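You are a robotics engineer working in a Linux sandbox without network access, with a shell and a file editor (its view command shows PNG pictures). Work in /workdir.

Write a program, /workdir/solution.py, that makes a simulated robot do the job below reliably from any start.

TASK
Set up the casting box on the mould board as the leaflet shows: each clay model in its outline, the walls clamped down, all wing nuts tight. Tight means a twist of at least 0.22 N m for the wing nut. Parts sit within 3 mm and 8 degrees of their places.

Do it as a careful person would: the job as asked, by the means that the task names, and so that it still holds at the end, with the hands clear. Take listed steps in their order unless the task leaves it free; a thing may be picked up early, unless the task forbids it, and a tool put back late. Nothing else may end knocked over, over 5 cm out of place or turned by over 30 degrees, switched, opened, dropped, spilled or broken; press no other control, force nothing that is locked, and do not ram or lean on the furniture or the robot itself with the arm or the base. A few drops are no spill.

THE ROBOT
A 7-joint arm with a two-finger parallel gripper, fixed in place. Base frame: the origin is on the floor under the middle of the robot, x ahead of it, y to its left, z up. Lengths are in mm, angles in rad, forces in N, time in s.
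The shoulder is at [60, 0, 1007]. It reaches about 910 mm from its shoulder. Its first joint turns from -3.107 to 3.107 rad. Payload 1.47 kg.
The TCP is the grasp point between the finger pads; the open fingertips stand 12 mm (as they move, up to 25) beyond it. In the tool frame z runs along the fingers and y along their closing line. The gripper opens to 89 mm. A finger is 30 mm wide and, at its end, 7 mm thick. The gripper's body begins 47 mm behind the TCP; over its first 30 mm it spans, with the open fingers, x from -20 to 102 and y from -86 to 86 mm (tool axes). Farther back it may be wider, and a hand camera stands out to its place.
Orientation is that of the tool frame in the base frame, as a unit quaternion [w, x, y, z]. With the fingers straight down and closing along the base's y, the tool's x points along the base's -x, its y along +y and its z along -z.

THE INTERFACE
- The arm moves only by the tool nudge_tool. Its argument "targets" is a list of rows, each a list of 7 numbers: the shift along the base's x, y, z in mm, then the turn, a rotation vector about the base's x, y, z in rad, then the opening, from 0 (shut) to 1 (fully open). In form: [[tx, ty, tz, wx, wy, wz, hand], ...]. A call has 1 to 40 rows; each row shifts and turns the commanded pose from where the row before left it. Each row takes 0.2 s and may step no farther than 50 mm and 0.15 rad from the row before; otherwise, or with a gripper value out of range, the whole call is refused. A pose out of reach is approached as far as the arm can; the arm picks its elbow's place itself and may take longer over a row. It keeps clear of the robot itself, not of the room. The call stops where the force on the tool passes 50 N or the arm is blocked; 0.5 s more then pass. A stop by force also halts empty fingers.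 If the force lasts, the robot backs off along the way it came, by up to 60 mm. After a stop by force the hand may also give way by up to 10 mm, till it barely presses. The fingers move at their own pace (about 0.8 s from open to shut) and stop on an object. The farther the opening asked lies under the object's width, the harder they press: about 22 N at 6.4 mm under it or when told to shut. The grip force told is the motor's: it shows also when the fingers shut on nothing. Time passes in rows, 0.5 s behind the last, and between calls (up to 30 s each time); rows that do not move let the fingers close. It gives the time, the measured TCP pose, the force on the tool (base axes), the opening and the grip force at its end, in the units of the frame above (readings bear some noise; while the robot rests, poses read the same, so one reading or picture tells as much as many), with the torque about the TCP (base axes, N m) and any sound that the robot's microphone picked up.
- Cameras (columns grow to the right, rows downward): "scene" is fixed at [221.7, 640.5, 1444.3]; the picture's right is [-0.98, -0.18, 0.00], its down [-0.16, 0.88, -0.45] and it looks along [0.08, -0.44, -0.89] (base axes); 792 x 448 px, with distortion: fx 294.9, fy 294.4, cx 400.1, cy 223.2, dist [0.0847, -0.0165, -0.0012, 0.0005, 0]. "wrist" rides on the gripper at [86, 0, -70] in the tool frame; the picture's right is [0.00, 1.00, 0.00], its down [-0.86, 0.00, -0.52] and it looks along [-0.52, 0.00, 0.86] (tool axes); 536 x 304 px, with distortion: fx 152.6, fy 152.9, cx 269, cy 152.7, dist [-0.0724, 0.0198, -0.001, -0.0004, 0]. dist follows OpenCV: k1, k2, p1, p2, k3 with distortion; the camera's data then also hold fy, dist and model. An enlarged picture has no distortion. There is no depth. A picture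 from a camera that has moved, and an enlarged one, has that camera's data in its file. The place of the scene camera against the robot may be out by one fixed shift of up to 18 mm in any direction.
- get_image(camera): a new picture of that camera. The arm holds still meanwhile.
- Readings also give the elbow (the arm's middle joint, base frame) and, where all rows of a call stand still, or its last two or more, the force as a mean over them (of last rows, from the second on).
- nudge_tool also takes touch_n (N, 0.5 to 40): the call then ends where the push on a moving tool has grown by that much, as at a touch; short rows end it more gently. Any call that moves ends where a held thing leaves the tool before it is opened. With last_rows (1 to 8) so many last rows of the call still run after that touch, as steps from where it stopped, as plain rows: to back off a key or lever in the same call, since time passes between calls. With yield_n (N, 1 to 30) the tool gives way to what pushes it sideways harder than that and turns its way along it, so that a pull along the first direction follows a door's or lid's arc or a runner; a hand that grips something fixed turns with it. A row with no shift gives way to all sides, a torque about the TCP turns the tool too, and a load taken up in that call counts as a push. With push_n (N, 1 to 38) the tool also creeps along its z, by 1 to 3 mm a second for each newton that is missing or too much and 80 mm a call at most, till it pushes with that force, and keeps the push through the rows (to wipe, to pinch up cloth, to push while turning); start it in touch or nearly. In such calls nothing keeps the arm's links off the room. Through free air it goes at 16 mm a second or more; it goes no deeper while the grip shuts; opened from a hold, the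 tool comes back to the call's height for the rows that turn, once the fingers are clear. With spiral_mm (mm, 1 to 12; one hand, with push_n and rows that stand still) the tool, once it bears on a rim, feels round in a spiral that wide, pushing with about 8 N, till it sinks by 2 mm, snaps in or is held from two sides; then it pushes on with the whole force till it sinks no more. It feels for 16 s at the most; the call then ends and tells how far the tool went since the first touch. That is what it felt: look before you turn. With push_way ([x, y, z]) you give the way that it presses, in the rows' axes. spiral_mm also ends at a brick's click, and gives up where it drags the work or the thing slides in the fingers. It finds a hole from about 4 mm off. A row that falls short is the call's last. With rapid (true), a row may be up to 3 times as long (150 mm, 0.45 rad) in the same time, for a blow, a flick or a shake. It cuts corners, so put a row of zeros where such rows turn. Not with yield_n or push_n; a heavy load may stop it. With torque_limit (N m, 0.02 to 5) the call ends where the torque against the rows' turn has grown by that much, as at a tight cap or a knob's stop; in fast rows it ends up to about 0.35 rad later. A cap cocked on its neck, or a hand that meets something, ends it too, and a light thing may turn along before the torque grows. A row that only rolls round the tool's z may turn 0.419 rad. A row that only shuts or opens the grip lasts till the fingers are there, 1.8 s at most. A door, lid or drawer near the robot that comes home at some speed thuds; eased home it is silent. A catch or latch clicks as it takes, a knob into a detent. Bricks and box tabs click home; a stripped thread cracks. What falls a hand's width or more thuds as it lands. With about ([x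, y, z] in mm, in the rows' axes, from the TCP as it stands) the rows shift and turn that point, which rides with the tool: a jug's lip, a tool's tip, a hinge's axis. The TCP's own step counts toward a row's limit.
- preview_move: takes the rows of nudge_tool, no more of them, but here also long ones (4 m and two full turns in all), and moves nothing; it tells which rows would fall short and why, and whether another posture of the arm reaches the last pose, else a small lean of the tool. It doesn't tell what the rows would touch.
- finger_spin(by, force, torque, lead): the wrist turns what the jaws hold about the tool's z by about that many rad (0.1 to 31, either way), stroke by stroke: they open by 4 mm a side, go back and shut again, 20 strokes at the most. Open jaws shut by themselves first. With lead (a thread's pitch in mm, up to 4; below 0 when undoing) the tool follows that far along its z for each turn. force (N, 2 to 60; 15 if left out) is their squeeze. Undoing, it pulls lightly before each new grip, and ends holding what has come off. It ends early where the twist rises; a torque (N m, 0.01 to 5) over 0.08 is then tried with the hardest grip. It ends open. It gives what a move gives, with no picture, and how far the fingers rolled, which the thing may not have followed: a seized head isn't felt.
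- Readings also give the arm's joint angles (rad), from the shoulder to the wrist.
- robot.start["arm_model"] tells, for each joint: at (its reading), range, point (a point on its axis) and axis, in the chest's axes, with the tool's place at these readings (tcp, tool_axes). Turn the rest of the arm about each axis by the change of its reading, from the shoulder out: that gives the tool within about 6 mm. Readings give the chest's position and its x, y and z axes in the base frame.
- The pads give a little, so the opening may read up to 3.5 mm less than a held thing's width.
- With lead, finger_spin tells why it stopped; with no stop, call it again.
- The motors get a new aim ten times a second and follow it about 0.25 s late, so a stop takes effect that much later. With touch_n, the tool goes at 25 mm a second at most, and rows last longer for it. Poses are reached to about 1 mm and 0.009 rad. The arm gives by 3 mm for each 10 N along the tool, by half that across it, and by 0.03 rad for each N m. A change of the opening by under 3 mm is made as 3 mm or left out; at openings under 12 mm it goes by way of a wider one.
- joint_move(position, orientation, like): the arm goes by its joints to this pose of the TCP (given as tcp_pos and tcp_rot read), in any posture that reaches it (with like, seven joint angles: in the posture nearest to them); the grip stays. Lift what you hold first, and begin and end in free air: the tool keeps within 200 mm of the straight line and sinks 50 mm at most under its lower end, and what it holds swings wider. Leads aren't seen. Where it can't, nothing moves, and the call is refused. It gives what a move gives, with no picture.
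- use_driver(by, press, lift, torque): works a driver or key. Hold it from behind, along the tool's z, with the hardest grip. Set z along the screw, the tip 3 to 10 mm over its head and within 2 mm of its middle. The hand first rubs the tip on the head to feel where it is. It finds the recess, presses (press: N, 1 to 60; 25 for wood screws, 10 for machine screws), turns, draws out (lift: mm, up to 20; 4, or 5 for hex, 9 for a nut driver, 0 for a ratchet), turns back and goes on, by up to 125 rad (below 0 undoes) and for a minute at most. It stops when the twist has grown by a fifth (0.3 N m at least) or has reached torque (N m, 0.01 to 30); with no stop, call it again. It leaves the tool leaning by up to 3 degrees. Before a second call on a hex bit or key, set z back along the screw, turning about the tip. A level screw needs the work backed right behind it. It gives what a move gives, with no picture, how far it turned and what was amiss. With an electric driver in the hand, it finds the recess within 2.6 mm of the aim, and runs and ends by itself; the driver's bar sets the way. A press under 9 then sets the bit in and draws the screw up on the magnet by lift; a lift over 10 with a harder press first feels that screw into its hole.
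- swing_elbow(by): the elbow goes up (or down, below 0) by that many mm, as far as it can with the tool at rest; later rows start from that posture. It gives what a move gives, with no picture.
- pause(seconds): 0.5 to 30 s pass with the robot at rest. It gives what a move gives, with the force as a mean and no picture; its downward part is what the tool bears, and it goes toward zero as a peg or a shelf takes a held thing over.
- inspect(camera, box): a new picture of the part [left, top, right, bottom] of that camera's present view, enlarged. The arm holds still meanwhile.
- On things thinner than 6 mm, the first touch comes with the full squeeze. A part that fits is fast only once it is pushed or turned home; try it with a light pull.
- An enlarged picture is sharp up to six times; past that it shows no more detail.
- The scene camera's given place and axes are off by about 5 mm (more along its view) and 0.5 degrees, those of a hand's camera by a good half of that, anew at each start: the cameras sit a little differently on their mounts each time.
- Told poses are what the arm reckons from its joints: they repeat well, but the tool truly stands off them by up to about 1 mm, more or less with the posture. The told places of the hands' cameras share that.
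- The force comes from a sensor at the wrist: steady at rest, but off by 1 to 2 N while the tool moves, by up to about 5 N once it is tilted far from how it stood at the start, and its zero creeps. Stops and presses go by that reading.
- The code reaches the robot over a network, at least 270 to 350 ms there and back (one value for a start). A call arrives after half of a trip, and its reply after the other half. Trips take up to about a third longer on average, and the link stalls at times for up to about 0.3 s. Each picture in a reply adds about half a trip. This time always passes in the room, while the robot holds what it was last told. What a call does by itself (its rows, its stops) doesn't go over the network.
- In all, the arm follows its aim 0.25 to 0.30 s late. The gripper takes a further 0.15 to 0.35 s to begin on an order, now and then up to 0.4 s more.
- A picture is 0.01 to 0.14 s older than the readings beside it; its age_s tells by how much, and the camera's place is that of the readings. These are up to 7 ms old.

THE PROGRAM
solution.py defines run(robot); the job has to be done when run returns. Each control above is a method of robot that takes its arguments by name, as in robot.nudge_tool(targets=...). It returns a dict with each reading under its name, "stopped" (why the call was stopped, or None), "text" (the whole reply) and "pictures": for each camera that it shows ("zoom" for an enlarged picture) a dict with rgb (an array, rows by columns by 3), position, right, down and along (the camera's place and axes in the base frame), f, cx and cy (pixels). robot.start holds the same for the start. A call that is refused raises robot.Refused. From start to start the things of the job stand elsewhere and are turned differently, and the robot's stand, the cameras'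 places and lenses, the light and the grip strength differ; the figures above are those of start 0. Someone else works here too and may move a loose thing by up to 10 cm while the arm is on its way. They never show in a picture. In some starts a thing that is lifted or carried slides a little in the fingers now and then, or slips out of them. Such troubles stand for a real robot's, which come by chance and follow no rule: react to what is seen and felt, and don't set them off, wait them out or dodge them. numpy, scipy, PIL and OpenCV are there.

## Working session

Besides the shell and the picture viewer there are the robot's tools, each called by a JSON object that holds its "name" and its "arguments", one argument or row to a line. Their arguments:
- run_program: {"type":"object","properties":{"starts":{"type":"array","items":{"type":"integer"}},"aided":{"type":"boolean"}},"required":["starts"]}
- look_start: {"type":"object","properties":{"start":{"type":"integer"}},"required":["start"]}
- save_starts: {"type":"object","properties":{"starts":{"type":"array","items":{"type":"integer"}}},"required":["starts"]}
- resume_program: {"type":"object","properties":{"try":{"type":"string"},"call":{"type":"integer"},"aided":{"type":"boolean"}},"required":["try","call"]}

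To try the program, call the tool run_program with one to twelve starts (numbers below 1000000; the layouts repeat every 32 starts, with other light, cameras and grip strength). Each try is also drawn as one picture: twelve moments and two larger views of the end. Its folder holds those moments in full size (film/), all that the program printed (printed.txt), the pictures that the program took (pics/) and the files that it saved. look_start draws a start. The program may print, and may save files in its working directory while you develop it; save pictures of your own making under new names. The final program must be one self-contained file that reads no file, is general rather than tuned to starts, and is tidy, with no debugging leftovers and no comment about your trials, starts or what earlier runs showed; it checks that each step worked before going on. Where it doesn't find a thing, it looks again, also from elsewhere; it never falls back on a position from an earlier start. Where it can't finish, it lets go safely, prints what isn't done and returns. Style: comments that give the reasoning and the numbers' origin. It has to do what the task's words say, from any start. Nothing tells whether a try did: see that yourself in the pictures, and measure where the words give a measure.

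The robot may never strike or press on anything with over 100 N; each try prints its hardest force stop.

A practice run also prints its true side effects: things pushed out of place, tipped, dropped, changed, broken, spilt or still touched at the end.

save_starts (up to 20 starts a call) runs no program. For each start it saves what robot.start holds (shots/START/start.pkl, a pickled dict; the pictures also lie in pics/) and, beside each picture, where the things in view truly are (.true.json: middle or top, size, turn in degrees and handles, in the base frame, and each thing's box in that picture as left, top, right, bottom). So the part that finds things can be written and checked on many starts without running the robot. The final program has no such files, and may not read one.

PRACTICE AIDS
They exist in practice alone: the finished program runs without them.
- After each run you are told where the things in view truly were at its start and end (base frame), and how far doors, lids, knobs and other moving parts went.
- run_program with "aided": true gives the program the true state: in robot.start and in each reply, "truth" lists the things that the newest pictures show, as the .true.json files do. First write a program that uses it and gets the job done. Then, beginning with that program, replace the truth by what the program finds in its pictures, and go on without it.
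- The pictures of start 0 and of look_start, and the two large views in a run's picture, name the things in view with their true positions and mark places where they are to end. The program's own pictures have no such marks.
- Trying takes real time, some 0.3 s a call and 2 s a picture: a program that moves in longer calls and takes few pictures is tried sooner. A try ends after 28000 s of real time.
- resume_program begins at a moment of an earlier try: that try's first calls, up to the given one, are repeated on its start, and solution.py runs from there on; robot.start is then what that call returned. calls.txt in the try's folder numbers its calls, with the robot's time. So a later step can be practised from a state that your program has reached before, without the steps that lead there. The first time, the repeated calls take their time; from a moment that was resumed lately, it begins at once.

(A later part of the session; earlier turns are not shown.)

{"name": "run_program", "arguments": {
  "starts": [20,21,22,23,24,25]
}}

```text
start 20: the program ran to its end; ended at 2187 s after 847 calls; force stops 0; side effects: none; picture: runs/051_start20/film.png
truly, at the start (base frame, mm): owl model middle [550.0, 137.0, 749.0], turned 160.0 degrees; bear model middle [631.0, 44.0, 749.0], turned -44.0 degrees; pig model middle [698.0, 226.0, 748.0], turned -155.0 degrees; paw model middle [818.0, 186.0, 748.0], turned -120.0 degrees; heart model middle [730.0, 95.0, 748.0], turned -47.0 degrees; leaf model middle [506.0, 82.0, 748.0], turned -147.0 degrees; long mould wall middle [152.0, 533.0, 772.0], turned -35.0 degrees; short mould wall middle [100.0, 458.0, 772.0], turned -35.0 degrees; clamp bar middle [241.0, 677.0, 746.0], turned 145.0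 degrees; long mould wall middle [179.0, 571.0, 772.0], turned -35.0 degrees; short mould wall middle [126.0, 495.0, 772.0], turned -35.0 degrees; clamp bar middle [420.0, 748.0, 746.0], turned 97.0 degrees; thick washer middle [601.0, 93.0, 744.0], turned 120.0 degrees; thick washer middle [615.0, 451.0, 744.0], turned 164.0 degrees; thick washer middle [502.0, 173.0, 744.0], turned -46.0 degrees; thick washer middle [636.0, 124.0, 744.0], turned -144.0 degrees
truly, at the end (base frame, mm): owl model middle [398.0, 412.0, 767.0], turned -45.0 degrees; bear model middle [440.0, 370.0, 767.0], turned -45.0 degrees; pig model middle [483.0, 327.0, 766.0], turned -45.0 degrees; paw model middle [353.0, 367.0, 766.0], turned -45.0 degrees; heart model middle [394.0, 323.0, 766.0], turned -45.0 degrees; leaf model middle [437.0, 282.0, 766.0], turned -45.0 degrees; long mould wall middle [367.0, 296.0, 778.0], turned 135.0 degrees; short mould wall middle [347.0, 417.0, 778.0], turned -135.0 degrees; clamp bar middle [488.0, 276.0, 810.0], turned 45.0 degrees; long mould wall middle [468.0, 398.0, 778.0], turned 135.0 degrees; short mould wall middle [488.0, 276.0, 778.0], turned -135.0 degrees; clamp bar middle [347.0, 418.0, 810.0], turned 45.0 degrees; thick washer middle [405.0, 193.0, 820.0], turned -105.0 degrees; wing nut middle [571.0, 359.0, 834.0], turned -130.0 degrees; wing nut middle [430.0, 501.0, 834.0], turned 67.0 degrees; wing nut middle [405.0, 192.0, 834.0], turned 24.0 degrees
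The casting box is set up and clamped.

start 21: the program ran to its end; ended at 2182 s after 833 calls; force stops 0; side effects: none; picture: runs/051_start21/film.png
truly, at the start (base frame, mm): owl model middle [628.0, 160.0, 749.0], turned 74.0 degrees; bear model middle [731.0, -142.0, 749.0], turned 66.0 degrees; pig model middle [517.0, 12.0, 748.0], turned -93.0 degrees; paw model middle [684.0, 39.0, 748.0], turned -144.0 degrees; heart model middle [781.0, 19.0, 748.0], turned 79.0 degrees; leaf model middle [906.0, 127.0, 748.0], turned 12.0 degrees; long mould wall middle [204.0, 507.0, 772.0], turned -31.0 degrees; short mould wall middle [157.0, 428.0, 772.0], turned -31.0 degrees; clamp bar middle [297.0, 608.0, 746.0], turned -46.0 degrees; long mould wall middle [228.0, 546.0, 772.0], turned -31.0 degrees; short mould wall middle [181.0, 468.0, 772.0], turned -31.0 degrees; clamp bar middle [391.0, 645.0, 746.0], turned -23.0 degrees; thick washer middle [683.0, 208.0, 744.0], turned 105.0 degrees; thick washer middle [628.0, 15.0, 744.0], turned 16.0 degrees; thick washer middle [618.0, -48.0, 744.0], turned -148.0 degrees; thick washer middle [477.0, 113.0, 744.0], turned 85.0 degrees
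truly, at the end (base frame, mm): owl model middle [433.0, 376.0, 767.0], turned -45.0 degrees; bear model middle [475.0, 334.0, 767.0], turned -45.0 degrees; pig model middle [518.0, 292.0, 766.0], turned -45.0 degrees; paw model middle [388.0, 331.0, 766.0], turned -45.0 degrees; heart model middle [429.0, 287.0, 766.0], turned -46.0 degrees; leaf model middle [472.0, 247.0, 766.0], turned -45.0 degrees; long mould wall middle [402.0, 261.0, 778.0], turned 135.0 degrees; short mould wall middle [382.0, 382.0, 778.0], turned -135.0 degrees; clamp bar middle [523.0, 241.0, 810.0], turned -135.0 degrees; long mould wall middle [504.0, 362.0, 778.0], turned 135.0 degrees; short mould wall middle [523.0, 240.0, 778.0], turned -135.0 degrees; clamp bar middle [382.0, 382.0, 810.0], turned 45.0 degrees; thick washer middle [465.0, 466.0, 820.0], turned 144.0 degrees; thick washer middle [299.0, 298.0, 820.0], turned 70.0 degrees; thick washer middle [439.0, 157.0, 820.0], turned -140.0 degrees; thick washer middle [607.0, 324.0, 820.0], turned 175.0 degrees
The casting box is set up and clamped.

start 22: the program ran to its end; ended at 2434 s after 907 calls; force stops 0; side effects: none; picture: runs/051_start22/film.png
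truly, at the start (base frame, mm): owl model middle [629.0, -25.0, 749.0], turned -156.0 degrees; bear model middle [787.0, 168.0, 749.0], turned 56.0 degrees; pig model middle [884.0, 59.0, 748.0], turned -35.0 degrees; paw model middle [707.0, 185.0, 748.0], turned 177.0 degrees; heart model middle [825.0, -140.0, 748.0], turned 75.0 degrees; leaf model middle [737.0, -107.0, 748.0], turned -107.0 degrees; long mould wall middle [236.0, 384.0, 772.0], turned -34.0 degrees; short mould wall middle [184.0, 308.0, 772.0], turned -34.0 degrees; clamp bar middle [342.0, 513.0, 746.0], turned -43.0 degrees; long mould wall middle [262.0, 422.0, 772.0], turned -34.0 degrees; short mould wall middle [210.0, 346.0, 772.0], turned -34.0 degrees; clamp bar middle [336.0, 604.0, 746.0], turned 134.0 degrees; thick washer middle [756.0, 8.0, 744.0], turned -108.0 degrees; thick washer middle [657.0, 267.0, 744.0], turned -84.0 degrees; thick washer middle [655.0, 77.0, 744.0], turned 55.0 degrees; thick washer middle [453.0, -11.0, 744.0], turned 50.0 degrees
truly, at the end (base frame, mm): bear model middle [511.0, 228.0, 767.0], turned -45.0 degrees; pig model middle [554.0, 185.0, 766.0], turned -45.0 degrees; paw model middle [423.0, 225.0, 766.0], turned -45.0 degrees; heart model middle [465.0, 181.0, 766.0], turned -45.0 degrees; leaf model middle [508.0, 140.0, 766.0], turned -45.0 degrees; long mould wall middle [437.0, 155.0, 778.0], turned 135.0 degrees; short mould wall middle [418.0, 277.0, 778.0], turned -135.0 degrees; clamp bar middle [559.0, 135.0, 810.0], turned -135.0 degrees; long mould wall middle [539.0, 256.0, 778.0], turned 135.0 degrees; short mould wall middle [559.0, 135.0, 778.0], turned -135.0 degrees; clamp bar middle [418.0, 277.0, 810.0], turned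 45.0 degrees; thick washer middle [476.0, 51.0, 820.0], turned -114.0 degrees; thick washer middle [334.0, 192.0, 820.0], turned 100.0 degrees; wing nut middle [334.0, 192.0, 835.0], turned 150.0 degrees; wing nut middle [501.0, 359.0, 834.0], turned 62.0 degrees; wing nut middle [887.0, -23.0, 747.0], turned -80.0 degrees
Trying again: the nut slipped out of the fingers.
Stopped, because a part can't be brought to where the hand can take it. Not done: placing 1 x nut, tightening the nuts.

start 23: the program ran to its end; ended at 2255 s after 887 calls; force stops 0; side effects: none; picture: runs/051_start23/film.png
truly, at the start (base frame, mm): owl model middle [565.0, -40.0, 749.0], turned -77.0 degrees; bear model middle [855.0, 180.0, 749.0], turned 129.0 degrees; pig model middle [504.0, 66.0, 748.0], turned 9.0 degrees; paw model middle [247.0, 166.0, 748.0], turned 167.0 degrees; heart model middle [754.0, 17.0, 748.0], turned -16.0 degrees; leaf model middle [715.0, 140.0, 748.0], turned 139.0 degrees; long mould wall middle [151.0, 486.0, 772.0], turned -47.0 degrees; short mould wall middle [84.0, 423.0, 772.0], turned -47.0 degrees; clamp bar middle [192.0, 618.0, 746.0], turned -42.0 degrees; long mould wall middle [184.0, 517.0, 772.0], turned -47.0 degrees; short mould wall middle [117.0, 454.0, 772.0], turned -47.0 degrees; clamp bar middle [288.0, 651.0, 746.0], turned -61.0 degrees; thick washer middle [584.0, 350.0, 744.0], turned 76.0 degrees; thick washer middle [406.0, 64.0, 744.0], turned -31.0 degrees; thick washer middle [573.0, 194.0, 744.0], turned 137.0 degrees; thick washer middle [649.0, -103.0, 744.0], turned -49.0 degrees
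truly, at the end (base frame, mm): owl model middle [362.0, 377.0, 767.0], turned -45.0 degrees; bear model middle [405.0, 334.0, 767.0], turned -45.0 degrees; pig model middle [448.0, 291.0, 766.0], turned -45.0 degrees; paw model middle [318.0, 331.0, 766.0], turned -45.0 degrees; heart model middle [359.0, 288.0, 766.0], turned -45.0 degrees; leaf model middle [402.0, 246.0, 766.0], turned 135.0 degrees; long mould wall middle [331.0, 260.0, 778.0], turned 135.0 degrees; short mould wall middle [312.0, 382.0, 778.0], turned -135.0 degrees; clamp bar middle [312.0, 382.0, 810.0], turned -135.0 degrees; long mould wall middle [433.0, 362.0, 778.0], turned 135.0 degrees; short mould wall middle [452.0, 240.0, 778.0], turned -135.0 degrees; clamp bar middle [453.0, 241.0, 810.0], turned -135.0 degrees; thick washer middle [535.0, 324.0, 820.0], turned 147.0 degrees; thick washer middle [369.0, 157.0, 820.0], turned 2.0 degrees; wing nut middle [369.0, 157.0, 834.0], turned 29.0 degrees; wing nut middle [395.0, 465.0, 834.0], turned 15.0 degrees
Trying again: the nut has turned in the fingers.
Trying again: the nut touched down too early.
Trying again: the nut has turned in the fingers.
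Trying again: the nut slipped out of the fingers.
The casting box is set up and clamped.

start 24: the program ran to its end; ended at 2148 s after 860 calls; force stops 0; side effects: none; picture: runs/051_start24/film.png
truly, at the start (base frame, mm): owl model middle [520.0, 314.0, 749.0], turned -164.0 degrees; bear model middle [380.0, 101.0, 749.0], turned 162.0 degrees; pig model middle [615.0, 289.0, 748.0], turned -142.0 degrees; paw model middle [499.0, 143.0, 748.0], turned 179.0 degrees; heart model middle [624.0, -43.0, 748.0], turned 21.0 degrees; leaf model middle [678.0, 126.0, 748.0], turned -15.0 degrees; long mould wall middle [51.0, 569.0, 772.0], turned -63.0 degrees; short mould wall middle [-31.0, 527.0, 772.0], turned -63.0 degrees; clamp bar middle [149.0, 674.0, 746.0], turned -34.0 degrees; long mould wall middle [92.0, 591.0, 772.0], turned -63.0 degrees; short mould wall middle [10.0, 548.0, 772.0], turned -63.0 degrees; clamp bar middle [260.0, 701.0, 746.0], turned 130.0 degrees; thick washer middle [504.0, 500.0, 744.0], turned -130.0 degrees; thick washer middle [477.0, 65.0, 744.0], turned -76.0 degrees; thick washer middle [437.0, 123.0, 744.0], turned -62.0 degrees; thick washer middle [679.0, 370.0, 744.0], turned -12.0 degrees
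truly, at the end (base frame, mm): owl model middle [291.0, 448.0, 767.0], turned -45.0 degrees; bear model middle [334.0, 405.0, 767.0], turned -45.0 degrees; pig model middle [376.0, 363.0, 766.0], turned -45.0 degrees; paw model middle [247.0, 402.0, 766.0], turned -45.0 degrees; heart model middle [288.0, 359.0, 766.0], turned -45.0 degrees; leaf model middle [331.0, 318.0, 766.0], turned -45.0 degrees; long mould wall middle [260.0, 331.0, 778.0], turned -45.0 degrees; short mould wall middle [241.0, 453.0, 778.0], turned -135.0 degrees; clamp bar middle [241.0, 453.0, 810.0], turned -135.0 degrees; long mould wall middle [362.0, 433.0, 778.0], turned -45.0 degrees; short mould wall middle [382.0, 312.0, 778.0], turned -135.0 degrees; clamp bar middle [383.0, 312.0, 810.0], turned -135.0 degrees; thick washer middle [324.0, 537.0, 820.0], turned -175.0 degrees; thick washer middle [299.0, 227.0, 820.0], turned -23.0 degrees; thick washer middle [157.0, 370.0, 820.0], turned -13.0 degrees; thick washer middle [465.0, 395.0, 820.0], turned 22.0 degrees
Trying again: there is no free way for the hand.
The casting box is set up and clamped.

start 25: the program ran to its end; ended at 2422 s after 973 calls; force stops 0; side effects: none; picture: runs/051_start25/film.png
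truly, at the start (base frame, mm): owl model middle [608.0, 93.0, 749.0], turned -166.0 degrees; bear model middle [354.0, 7.0, 749.0], turned 94.0 degrees; pig model middle [227.0, -49.0, 748.0], turned 3.0 degrees; paw model middle [324.0, -233.0, 748.0], turned -11.0 degrees; heart model middle [577.0, 239.0, 748.0], turned -163.0 degrees; leaf model middle [488.0, -129.0, 748.0], turned 104.0 degrees; long mould wall middle [334.0, 591.0, 772.0], turned -93.0 degrees; short mould wall middle [242.0, 595.0, 772.0], turned -93.0 degrees; clamp bar middle [460.0, 546.0, 746.0], turned -89.0 degrees; long mould wall middle [380.0, 589.0, 772.0], turned -93.0 degrees; short mould wall middle [288.0, 593.0, 772.0], turned -93.0 degrees; clamp bar middle [579.0, 617.0, 746.0], turned -82.0 degrees; thick washer middle [580.0, -31.0, 744.0], turned 41.0 degrees; thick washer middle [496.0, -225.0, 744.0], turned -65.0 degrees; thick washer middle [498.0, 51.0, 744.0], turned 116.0 degrees; thick washer middle [461.0, -177.0, 744.0], turned -159.0 degrees
truly, at the end (base frame, mm): owl model middle [423.0, 310.0, 767.0], turned -90.0 degrees; bear model middle [422.0, 251.0, 767.0], turned -90.0 degrees; pig model middle [423.0, 190.0, 766.0], turned -90.0 degrees; paw model middle [359.0, 310.0, 766.0], turned -90.0 degrees; heart model middle [357.0, 251.0, 766.0], turned -90.0 degrees; leaf model middle [359.0, 189.0, 766.0], turned 90.0 degrees; long mould wall middle [318.0, 250.0, 778.0], turned -90.0 degrees; short mould wall middle [391.0, 350.0, 778.0], turned -180.0 degrees; clamp bar middle [390.0, 150.0, 810.0], turned -180.0 degrees; long mould wall middle [462.0, 250.0, 778.0], turned -90.0 degrees; short mould wall middle [390.0, 150.0, 778.0], turned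 180.0 degrees; clamp bar middle [389.0, 349.0, 810.0], turned 180.0 degrees; thick washer middle [508.0, 150.0, 820.0], turned 43.0 degrees; thick washer middle [273.0, 150.0, 820.0], turned -21.0 degrees; thick washer middle [508.0, 349.0, 820.0], turned -149.0 degrees; thick washer middle [272.0, 351.0, 820.0], turned -75.0 degrees
Trying again: the jaws shut to 0 mm, the washer measures 22.
Trying again: the nut slipped out of the fingers.
Trying again: the nut slipped out of the fingers.
Trying again: the nut slipped out of the fingers.
Trying again: the nut slipped out of the fingers.
The casting box is set up and clamped.
```

View /workdir/runs/051_start22/film.png

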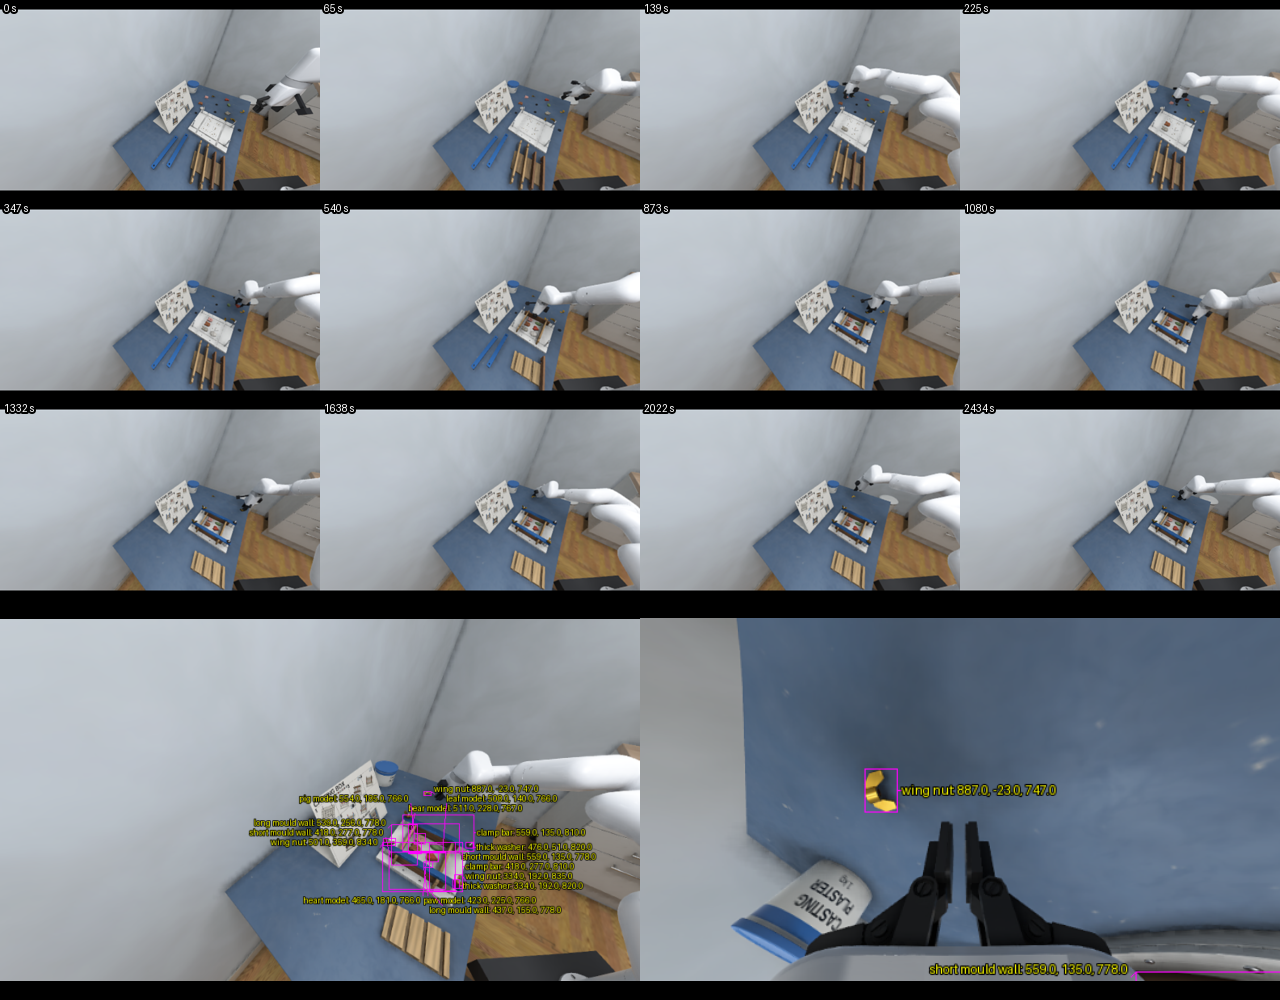

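```bash
cd /workdir; grep -n -i "leaf" solution.py | head -20; ls runs/051_start22 runs/051_start22/film; tail -30 runs/051_start22/calls.txt
```

```text
391:def leaf_outline():
405:    "leaf": ((60, -32), leaf_outline()),
409:              "paw": ((-7, 5), (7, -8)), "heart": ((7, 3), (-7, 3)), "leaf": ((0, 7), (0, -7))}
456:    # The leaflet is an A3 sheet on a card stand, leaning back by 25 degrees.
457:    "leaflet": Shape([([(-97, 0), (97, 0), (29, 269)], -210, 210, flat(0, 0, 0, np.pi / 2) @ STANDING)], step=5.0),
492:    "pig": (0.28, -0.04, -0.45), "paw": (0.02, -0.025, -0.3), "heart": (0.72, -0.18, -1), "leaf": (-0.16, -0.31, -0.85),
497:# The places of the parts in the board frame, in the leaflet's order.
979:RESTS = {name: [Rest(name, period=np.pi if name == "leaf" else 2 * np.pi)] for name in MODELS}
988:    "leaflet": [Rest("leaflet", flat(0, 0, 0, yaw), np.pi, level=0) for yaw in (0, np.pi)],
1019:# As an obstacle the leaflet is a stair, so that the hand may work close to its foot.
1022:    "leaflet": Shape([(rect(-210, 210, 126 * z / 269 - 97, 97), 0, z + 27) for z in range(0, 269, 27)], step=200),
1466:SURVEY_ORDER = (["leaflet"], ["tub"], ["bar"], ["long wall"], ["short wall"], list(MODELS), ["nut"], ["washer"])
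1526:        wanted = {"leaflet": 1, "tub": 1, **{kind: len(places) for kind, places in KIT.items()}}
1563:        alike = [t for t in things if t.kind.endswith(family) or t.kind not in KIT]    # the leaflet shows them all
1626:        if thing.kind == "leaflet" and (-y < abs(x) or apply(inv(self.bench.board), thing.centre)[1] < 0):
1722:SYMMETRY = {**dict.fromkeys(MODELS, 1), "leaf": 2, "long wall": 2, "short wall": 2, "bar": 2, "washer": 8, "nut": 24}
runs/051_start22:
calls.txt
film
film.png
pics
printed.txt
solution.py

runs/051_start22/film:
00_0s.png
01_65s.png
02_139s.png
03_225s.png
04_347s.png
05_540s.png
06_873s.png
07_1080s.png
08_1332s.png
09_1638s.png
10_2022s.png
11_2434s.png
878 2350.7 s inspect
879 2354.4 s nudge_tool
880 2354.7 s inspect
881 2362.1 s nudge_tool
882 2366.7 s nudge_tool
883 2368.1 s joint_move
884 2370.5 s nudge_tool
885 2373.8 s nudge_tool
886 2380.0 s nudge_tool
887 2381.5 s nudge_tool
888 2385.8 s nudge_tool
889 2387.1 s joint_move
890 2387.4 s inspect
891 2390.3 s nudge_tool
892 2390.6 s inspect
893 2396.3 s nudge_tool
894 2396.7 s inspect
895 2399.5 s nudge_tool
896 2399.8 s inspect
897 2403.5 s nudge_tool
898 2403.8 s inspect
899 2411.3 s nudge_tool
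900 2415.9 s nudge_tool
901 2417.3 s joint_move
902 2419.7 s nudge_tool
903 2423.0 s nudge_tool
904 2429.2 s nudge_tool
905 2430.7 s nudge_tool
906 2432.3 s nudge_tool
907 2433.8 s nudge_tool
```

```bash
cd /workdir; cat dev/p5.py; cat dev/dbg.py
```

```text
# ---------------------------------------------------------------------------
# What stands on the table, and how the hand can take it.
# ---------------------------------------------------------------------------
# As an obstacle the leaflet is a stair, so that the hand may work close to its foot.
# The tub is given 12 mm more: it is seen from afar, and is as high as the hand's wide parts.
BULKS = {
    "leaflet": Shape([(rect(-210, 210, 126 * z / 269 - 97, 97), 0, z + 27) for z in range(0, 269, 27)], step=200),
    "tub": Shape([(oval(0, 0, 78.5), 0, 125)], step=200),
    **{name: Shape([(scale * p, 0, MODEL_THICK + relief) for p in pieces for scale, relief in ((1, 0), (0.8, RELIEF))],
                   step=50) for name, (_, pieces) in MODELS.items()},
}
ROBOT_COLUMN = Shape([(oval(0, 0, 80, sides=12), 0, 400)], step=200)
# A part that is tipped up this far, to about 30 degrees from upright, falls onto its foot.
# Tipped farther, the wrist would touch the table.
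TIPPINGS = np.radians((65, 62, 59))
# For a quarter turn the hand first leans the other way; at 44 degrees the camera would touch the table.
HEAD_START, WALL_HEAD_START = np.radians((28, 42))


class Thing:
    def __init__(self, kind, T, askew=False):
        self.kind, self.shape, self.T, self.askew = kind, SHAPES[kind], T, askew
        self.bulk = BULKS.get(kind, self.shape)
        self.long = bool(self.shape.radius > 60)
        self.placed = False
        self.bad_grasps = []    # the tool poses from which it wasn't got

    @property
    def centre(self):
        return apply(self.T, self.shape.middle)

    @property
    def foot(self):
        return apply(self.T, self.shape.vertices)[:, 2].min()

    def let_go(self, T, level):
        """Takes the pose in which it ends when it is let go at T on a level surface."""
        self.T = turned(T[:3, 3], righting(self.kind, T)) @ T
        self.T = shifted(self.T, UP * (level + RELIEF * face_down(self) - self.foot))


class Heights:
    """The highest top within a margin of each square millimetre of the table."""
    HALF = 1000

    def __init__(self, things, floor, margin):
        self.corner = floor[:2] - self.HALF
        self.map = np.full((2 * self.HALF,) * 2, floor[2], np.float32)
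        prisms = [apply(T, corners) for shape, T in things for corners in shape.corners]
        for corners in sorted(prisms, key=lambda c: c[:, 2].max()):
            hull = np.round(16 * cv2.convexHull((corners[:, :2] - self.corner).astype(np.float32))).astype(np.int32)
            top = float(max(floor[2], corners[:, 2].max()))
            cv2.fillConvexPoly(self.map, hull, top, shift=4)
            cv2.polylines(self.map, [hull], True, top, int(2 * margin), shift=4)

    def room(self, points):
        """How far the points could sink."""
        x, y = np.round(points[:, :2] - self.corner).astype(int).clip(0, 2 * self.HALF - 1).T
        return (points[:, 2] - self.map[y, x]).min()


class Bench:
    def __init__(self, board, shoulder):
        self.board, self.things, self.rack, self.clutter = board, [], [], []
        self.table = board[2, 3] - BOARD_THICK
        self.floor = np.r_[shoulder[:2], self.table]
        self.fixtures = [(BOARD, board), (PEGS, board)] + [(STUD, board @ flat(x, y, 0)) for x, y in STUDS]
        self.ground = box(BOARD.vertices, board, 0)[:, :2].astype(np.float32)

    def extend(self, points):
        """The table is known to be there where it is seen, where things have stood on it, and in between."""
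        self.ground = cv2.convexHull(np.vstack([self.ground, points[:, :2]]).astype(np.float32))[:, 0]

    def on_table(self, points, margin):
        return all(cv2.pointPolygonTest(self.ground, (float(x), float(y)), True) > margin for x, y, _ in points)

    def on_board(self, thing):
        return (np.abs(apply(inv(self.board), thing.centre)[:2]) < BOARD_HALF).all()

    def loose(self, kind=None):
        return [t for t in self.things if not t.placed and t.kind in KIT and kind in (None, t.kind)]

    def part_at(self, kind, place):
        """The part of this kind that has been put at a place on the board, or None."""
        goal = (self.board @ place)[:2, 3]
        return next((t for t in self.things if t.placed and t.kind == kind and np.linalg.norm(t.T[:2, 3] - goal) < 10),
                    None)

    def screens(self, without=None):
        return self.fixtures + [(t.shape, t.T) for t in self.things if t is not without]

    def heights(self, margin, without=None):
        things = [(t.bulk, t.T) for t in self.things if t is not without] + [(ROBOT_COLUMN, flat(*self.floor))]
        return Heights(self.fixtures + self.rack + self.clutter + things, self.floor, margin)


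def closing_lines(thing):
    """Where level jaws meet the thing at two points straight across, so that it won't turn.

    Gives frames under the middle of those points, with y along the closing line, and the widths.
    """
    points = apply(thing.T, thing.shape.point)
    for turn in np.radians(np.arange(0, 360, 5)):
        frame = flat(*thing.centre[:2], thing.foot, yaw_of(thing.T) + turn)
        x, y, _ = apply(inv(frame), points).T
        a, b = np.meshgrid(x[y > y.max() - 0.25], x[y < y.min() + 0.25])
        # Of the pairs that face each other within 5 degrees, the one nearest the thing's middle.
        middles = (a + b)[np.abs(a - b) < 0.09 * np.ptp(y)] / 2
        if len(middles) and np.ptp(y) < (55 if thing.long else 50):
            yield frame @ flat(middles[np.abs(middles).argmin()], (y.max() + y.min()) / 2, 0), np.ptp(y)


class Grasp:
    def __init__(self, thing, line, width, offset=0.0, lean=(0.0, 0.0), play=7.0):
        """offset: of the fingers along their width. lean: about tool x and y. play: of each open finger."""
        self.width, self.gap = width, width + 2 * play
        self.least, self.margin = width - 4, 2    # the narrowest grip that will do, and the least room beside a finger
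        T = line @ FINGERS_DOWN @ pose(turn=(*lean, 0)) @ pose((offset, 0, -tip_length(width)))
        lowest = apply(T, finger_points(round(width), round(self.gap)))[:, 2].min()
        self.T = shifted(T, UP * (line[2, 3] + tip_height(thing) - lowest))
        self.hold = inv(self.T) @ thing.T    # the thing's pose in the tool frame
        self.way = UP    # from where the hand comes
        # Narrow grips through the thing's middle, with the middle of the pads, hold best.
        astray = np.linalg.norm(line[:2, 3] - thing.centre[:2])
        self.cost = width / 20 + astray / 4 + abs(offset) / thing.shape.radius * 2 + (7 - play) / 4

    def is_like(self, T):
        """Whether the jaws close within 30 mm and 0.3 rad of where they do with the tool at T."""
        return np.linalg.norm(self.T[:3, 3] - T[:3, 3]) < 30 and abs(self.T[:3, 1] @ T[:3, 1]) > np.cos(0.3)


def tip_height(thing):
    """How far over a thing's foot the fingertips end."""
    if thing.kind == "nut":
        return 3.0 if upright(thing) else 0.6    # a lying nut's lower wing is only 4 mm high
    if "wall" in thing.kind:
        return 30.0 if upright(thing) else 2.4    # above the rack's ribs
    if thing.kind in MODELS and not upright(thing):
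        return 2.0 - RELIEF if face_down(thing) else 7.0
    return 1.2 if thing.kind == "washer" else 2.0


def upright(thing):
    return lean_of(thing.T) < 0.7    # a nut's balance point, on the rim of its foot, is at 40 degrees


def on_edge(thing):
    return "wall" in thing.kind and upright(thing)


def dipping(thing):
    return thing.kind == "nut" and lean_of(thing.T) > np.pi / 2 + NUT_DIP / 2


def face_down(thing):
    return thing.kind in MODELS and lean_of(thing.T) > 0.75 * np.pi


def placing_grasps(thing):
    """Upright grasps from which the thing can go straight to its place."""
    if thing.kind == "nut":
        return hub_grasps(thing)
    # Long things are held a little toward the camera's end, which brings a slot or hole into its view.
    offsets = {"long wall": [15], "short wall": [15], "bar": [25]}.get(thing.kind, [0, 5, -5, 10, -10])
    return [Grasp(thing, line, width, offset, play=play) for line, width in closing_lines(thing)
            for offset in offsets for play in (7, 4)]


def hub_grasps(nut):
    """Grasps across a standing nut's hub, with its wings between the fingers: so it can't twist out of them."""
    return [Grasp(nut, flat(*nut.T[:2, 3], nut.foot, yaw_of(nut.T) + half), 2 * NUT_HUB, play=play)
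            for half in (0, np.pi) for play in (7, 4)]


def tipping_grasps(thing):
    """Grasps from which a lying thing is tipped up about the closing line, the camera's side rising.

    What needs a full quarter turn is taken with the hand leaning the other way, and so with a finger's corner.
    """
    if face_down(thing):
        return [Grasp(thing, line, width, 2, (0, -HEAD_START), play)
                for line, width in closing_lines(thing) for play in (7, 4)]
    x, y, _ = thing.T[:3, 2]

    def line(along, up):
        return flat(*apply(thing.T, (along, 0, up))[:2], thing.foot, np.arctan2(-y, -x))

    if thing.kind == "nut":    # by the wing ends, with the fingers' edge 8 mm from its foot
        return [Grasp(thing, line(0, 15.5), NUT_SPAN - 0.5, 10 if dipping(thing) else 8.5, play=play)
                for play in (7, 4)]
    if "wall" in thing.kind:
        # By a tab, with one finger in the slot. A short wall stands on its tabs, and the leaning finger
        # fits between the table and the slot's end only if it is less than 5 mm deep in the slot.
        up, rise = (27.0, 0.5) if thing.kind == "long wall" else (10.2, 1.8)
        tabs = [shifted(line(end * (thing.shape.vertices[:, 0].max() - TAB / 2), up), UP * rise) for end in (1, -1)]
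        return [Grasp(thing, tab, TAB, 0, (0, -WALL_HEAD_START), (SLOT - 7) / 2) for tab in tabs]
    # What stands on its rim is taken across its breadth, with the fingers' edge.
    middle = flat(*thing.centre[:2], thing.foot, np.arctan2(-y, -x))
    across = apply(inv(middle) @ thing.T, thing.shape.vertices)[:, 1]
    middle = middle @ flat(0, (across.max() + across.min()) / 2, 0)
    return [Grasp(thing, middle @ flat(0, 0, 0, half), np.ptp(across), 11, play=play)
            for half in [0] + [np.pi] * (thing.kind == "washer") for play in (7, 4)]


def both_ways(along, across):
    """The turns about tool x and y that lean the hand by these angles about its closing line and across it."""
    return {(a * across, b * along) for a in (1, -1) for b in (1, -1)}


def fetching_grasps(thing, along, across):
    """Any square grasps that lean by these angles."""
    lines, grasps = list(closing_lines(thing)), []
    if thing.kind == "nut" and not upright(thing):
        # Along its axis a lying nut is 21 mm wide, or 16 where the jaws meet only one wing and turn it.
        x, y, _ = thing.T[:3, 2]
        lines += [(flat(*thing.centre[:2], thing.foot, np.arctan2(y, x) + side * np.pi / 2), 18.5 + 2 * dipping(thing))
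                  for side in (1, -1)]
    for line, width in lines:
        for lean in both_ways(along, across):
            if thing.long:
                offsets = [0, 40, -40] + [75, -75] * bool(across)
            else:    # a leaning finger reaches down with one corner only, so the thing is taken 3 mm from that
                offsets = [13 * np.sign(lean[1])] if along else [0, 6, -6, 12, -12]
            grasps += [Grasp(thing, line, width, offset, lean, play) for offset in offsets for play in (6, 3.5)]
    return grasps


def rough_grasps(thing, along, across):
    """Grasps of any part that stands out, for what lies hemmed in or askew: it may turn as the jaws shut."""
    points, grasps = apply(thing.T, thing.shape.point), []
    stations, turns = (range(-90, 91, 15), (0, 180)) if thing.long else ([0], range(0, 360, 15))
    for station, turn in itertools.product(stations, np.radians(turns)):
        frame = flat(*thing.centre[:2], 0, yaw_of(thing.T) + turn) @ flat(station, 0, 0)
        x, y, z = (local := apply(inv(frame), points))[np.abs(local[:, 0]) < 25].T
        for tips in np.arange(z.min() + 1, z.max() - 3.5, 3):    # the pads need 3.5 mm to hold
            upper = z > tips - 1
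            middle = [(v[upper].max() + v[upper].min()) / 2 for v in (x, y)]
            line, width = frame @ flat(*middle, tips - tip_height(thing)), np.ptp(y[upper])
            # Sides that don't face each other at one height tend to spring out of the jaws.
            skew = abs(z[upper][y[upper].argmax()] - z[upper][y[upper].argmin()]) / max(width, 4) * thing.askew
            for lean, play in itertools.product(both_ways(along, across), (5, 2)):
                for offset in [12 * np.sign(lean[1])] if along else [0] if thing.long else (0, 8, -8, 13, -13):
                    grasps.append(Grasp(thing, line, width, offset, lean, play))
                    grasps[-1].margin = 0
                    grasps[-1].cost += 30 / (z.max() - tips) + 2 * min(skew, 1)
    if on_edge(thing) and abs(thing.T[2, 0]) < 0.05:    # jaws that shut over its foot stand a leaning wall up
        wall = Thing(thing.kind, flat(*thing.T[:3, 3], yaw_of(thing.T)))
        grasps += [Grasp(wall, *line, play=5 + WALL_HEIGHT * lean_of(thing.T)) for line in closing_lines(wall)]
    turn = righting(thing.kind, thing.T)
    if thing.askew and np.linalg.norm(turn) < 0.7:    # so far the hand can tilt with it
        tilt = turned(thing.centre, -turn)
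        for grasp in rough_grasps(Thing(thing.kind, inv(tilt) @ thing.T), along, across):
            grasp.T, grasp.way = tilt @ grasp.T, tilt[:3, 2]
            grasps.append(grasp)
    return grasps


# ---- development trace ----
import pickle,time as _time,traceback
np.set_printoptions(precision=1,suppress=True,linewidth=220)
_S=dict(calls=0,t=0,shots=[],job=None,states={},depth=0)
class _Spy:
    def __init__(s,r): s.r=r;s.start=r.start;s.Refused=r.Refused
    def __getattr__(s,n):
        def f(**k):
            d=getattr(s.r,n)(**k);_S['calls']+=1;_S['t']=d.get('t',_S['t']);st=d.get('stopped');_S['truth']=d.get('truth')
            extra=[l for l in d['text'].split('\n') if any(w in l for w in('sound','heard','spiral','felt','short','reach','thud','crack','click'))]
            if n!='inspect' and (extra or (st and 'as much as was asked' not in st and 'by the amount asked' not in st) or 'push_n' in k): _log('  !',n,{a:b for a,b in k.items() if a!='targets'} if n=='nudge_tool' else '',(st or '')[:160],[e[:200] for e in extra if e[:30]!=(st or '')[:30]],'gap',d.get('finger_gap'),'F',d.get('force'))
            return d
        return f
def _log(*a):
    with open('log.txt','a') as f: print('%4d %4.0f'%(_S['calls'],_S['t']),*a,file=f)
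def _d(A,B,axes=np.eye(3)): return difference(A,B,axes)*[1,1,1,57.3,57.3,57.3]
def _state(j): return dict(c=j.correction,B=j.bench.board,things=[(t.kind,t.T.copy(),t.placed) for t in j.bench.things],rack=[T for _,T in j.bench.rack],ground=cv2.convexHull(j.bench.ground.astype(np.float32))[:,0],mount=j.mount,ceiling=j.ceiling,aim=j.arm.aim,hand=j.arm.hand,pictures={k:{a:b for a,b in v.items() if a!='rgb'} for k,v in j.pictures.items()})
def _wrap(name,after):
    f=getattr(Job,name)
    def g(s,*a,**k):
        pre=(s.hold,a[0].T.copy() if a and hasattr(a[0],'kind') else None);r=f(s,*a,**k);after(s,r,pre,*a,**k);return r
    setattr(Job,name,g)
_wrap('calibrate',lambda s,r,p,*a:_log('cal',s.correction[:3,3],np.degrees(rotvec(s.correction)).round(2).tolist(),s.bench.board[:3,3],'%.2f'%np.degrees(yaw_of(s.bench.board))))
_wrap('survey',lambda s,r,p,*a,**k:(_log('survey missing',s.missing()),_S['states'].setdefault('survey',_state(s))))
_wrap('locate',lambda s,r,p,t:_log('locate',t.kind,r,t.centre,'moved %.1f'%np.linalg.norm(t.T[:3,3]-p[1][:3,3]),'lean %.0f'%np.degrees(lean_of(t.T))+' ASKEW'*bool(t.askew),'merit',_S.pop('merit',None),'r %.0f'%s.arm.radius(t.centre)))
_loc=Job.locate
def _locate(s,t):
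    _S.setdefault('locates',[]).append((_S['calls'],s.bench.things.index(t),{k:v for k,v in _state(s).items() if k not in('pictures','ground')}));return _loc(s,t)
Job.locate=_locate
_exa=Job.examine
def _examine(s,t,spot):
    _S.setdefault('examines',[]).append((_S['calls'],s.bench.things.index(t),spot,{k:v for k,v in _state(s).items() if k not in('pictures','ground')}))
    _S['sups']=[];_S['cov']=None;r=_exa(s,t,spot)
    _log('  examine',spot.round(),r,'sups',_S['sups'],'cov',_S['cov']);return r
Job.examine=_examine
_cov=Patches.covered
def _covered(s,T):
    r=_cov(s,T);_S['cov']='%.2f'%r.mean() if len(r) else None;return r
Patches.covered=_covered
_wrap('pick',lambda s,r,p,t,g:_log('pick',t.kind,'w %.1f gap %.1f play %.1f'%(g.width,s.arm.gap,(g.gap-g.width)/2),'polar',s.arm.polar(g.T)[3:].round(2).tolist(),'J3 %.2f'%s.arm.joints[2]))
_wrap('measure_hold',lambda s,r,p:_log(' hold',_d(s.hold,p[0]),'sup %.2f'%r.support))
_wrap('lower',lambda s,r,p,T,st,to,*a:_log('  lower %.1f'%r,bool(s.arm.stopped),'err',_d(s.arm.T,s.arm.aim)[[0,1,5]].round(2).tolist()) if s.held else (_log('  lower(pick) %.1f'%r) if s.arm.stopped else None))
_wrap('seat',lambda s,r,p,g:_log(' seated',_d(s.arm.T@s.hold,g,g[:3,:3]),'F',s.arm.force))
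_wrap('sits',lambda s,r,p,t,*a:_log(' sits',t.kind,r,_S.get('fit')) if not (r and a) else None)
_wrap('review',lambda s,r,p:_log(' review',r))
_wrap('shove',lambda s,r,p,t:_log(' shove',t.kind,r,t.centre))
_wrap('draw_in',lambda s,r,p,t:_log(' drawn',t.kind,r,t.centre,s.arm.joints))
_wrap('take_anew',lambda s,r,p,*a:_log(' anew gap',s.arm.gap))
_wrap('set_aside',lambda s,r,p:_log(' aside',s.arm.T[:3,3]))
_wrap('stand_up',lambda s,r,p,n,g:_log(' stood',n.centre,s.arm.joints))
_wrap('screw_on',lambda s,r,p,pl:(_log('== screwed'),_S['states'].update({_S['calls']:_state(s)})))
_wrap('turn_nut',lambda s,r,p,n,a,pace,**k:_S.setdefault('tw',[]).append(('%.2f'%s.arm.torque[2] if abs(a)<1 else '|' if r else '~')) if k.get('torque_limit')!=SNUG else _log('  turn %.2f'%a,r,'z %.2f'%(n.T[2,3]-s.bench.board[2,3]-66),'tcp %.1f'%(s.arm.T[2,3]-s.bench.board[2,3]),'gap',s.arm.gap,'F',s.arm.force,'M %.2f'%s.arm.torque[2]))
_wrap('reach_nut',lambda s,r,p,n:_log('reach nut z %.2f'%(n.T[2,3]-s.bench.board[2,3]-66),_d(n.T,p[1]),'M %.2f'%s.arm.torque[2]))
_wrap('tighten',lambda s,r,p,pl,*a:(_log('== tight',a,'z %.2f'%(s.bench.part_at('nut',pl).T[2,3]-s.bench.board[2,3]-66),'twists',' '.join(_S.pop('tw',[]))),_S['states'].update({_S['calls']:_state(s)})))
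def _inst(s,r,p,k,pl):
    if _S['calls'] not in _S['states']:
        _S['states'][_S['calls']]=_state(s)
        if r: _log('== installed',k)
_wrap('install',_inst)
def _look(s,pic,p,pts): _S['shots'].append(dict(call=_S['calls'],jpg=cv2.imencode('.jpg',pic.rgb,[cv2.IMWRITE_JPEG_QUALITY,92,cv2.IMWRITE_JPEG_SAMPLING_FACTOR,cv2.IMWRITE_JPEG_SAMPLING_FACTOR_444])[1],truth=_S.get('truth'),f=pic.f,centre=pic.centre,told=pic.told,T=s.arm.T,gap=s.arm.gap,hold=s.hold if s.held else None,kind=s.held and s.held.kind))
_wrap('look',_look)
_find=Search.find
def _f(s,*a,**k):
    r=_find(s,*a,**k);_S['merit']=sorted(_S.get('merit',[])+[round(float(x[0]),2) for x in r])[::-1][:2];return r
Search.find=_f
_refine=refine
def refine(sh,T,*a,**k):
    r=_refine(sh,T,*a,**k)
    if len(a[0])>1: _S.setdefault('sups',[]).append('%.2f/%.0f'%(r.support,np.degrees(lean_of(r.T))))
    _S['fit']='%s sup %.2f'%(_d(r.T,T),r.support);return r
_F=Failed.__init__
def _fi(s,*a): _F(s,*a);_log('  FAILED',*a)
Failed.__init__=_fi
_run=run
def run(robot):
    try: _run(_Spy(robot))
    finally:
        _log('end, cpu %.0f'%_time.process_time());pickle.dump(dict(locates=_S.get('locates'),examines=_S.get('examines'),shots=_S['shots'],states=_S['states']),open('trace.pkl','wb'))
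```

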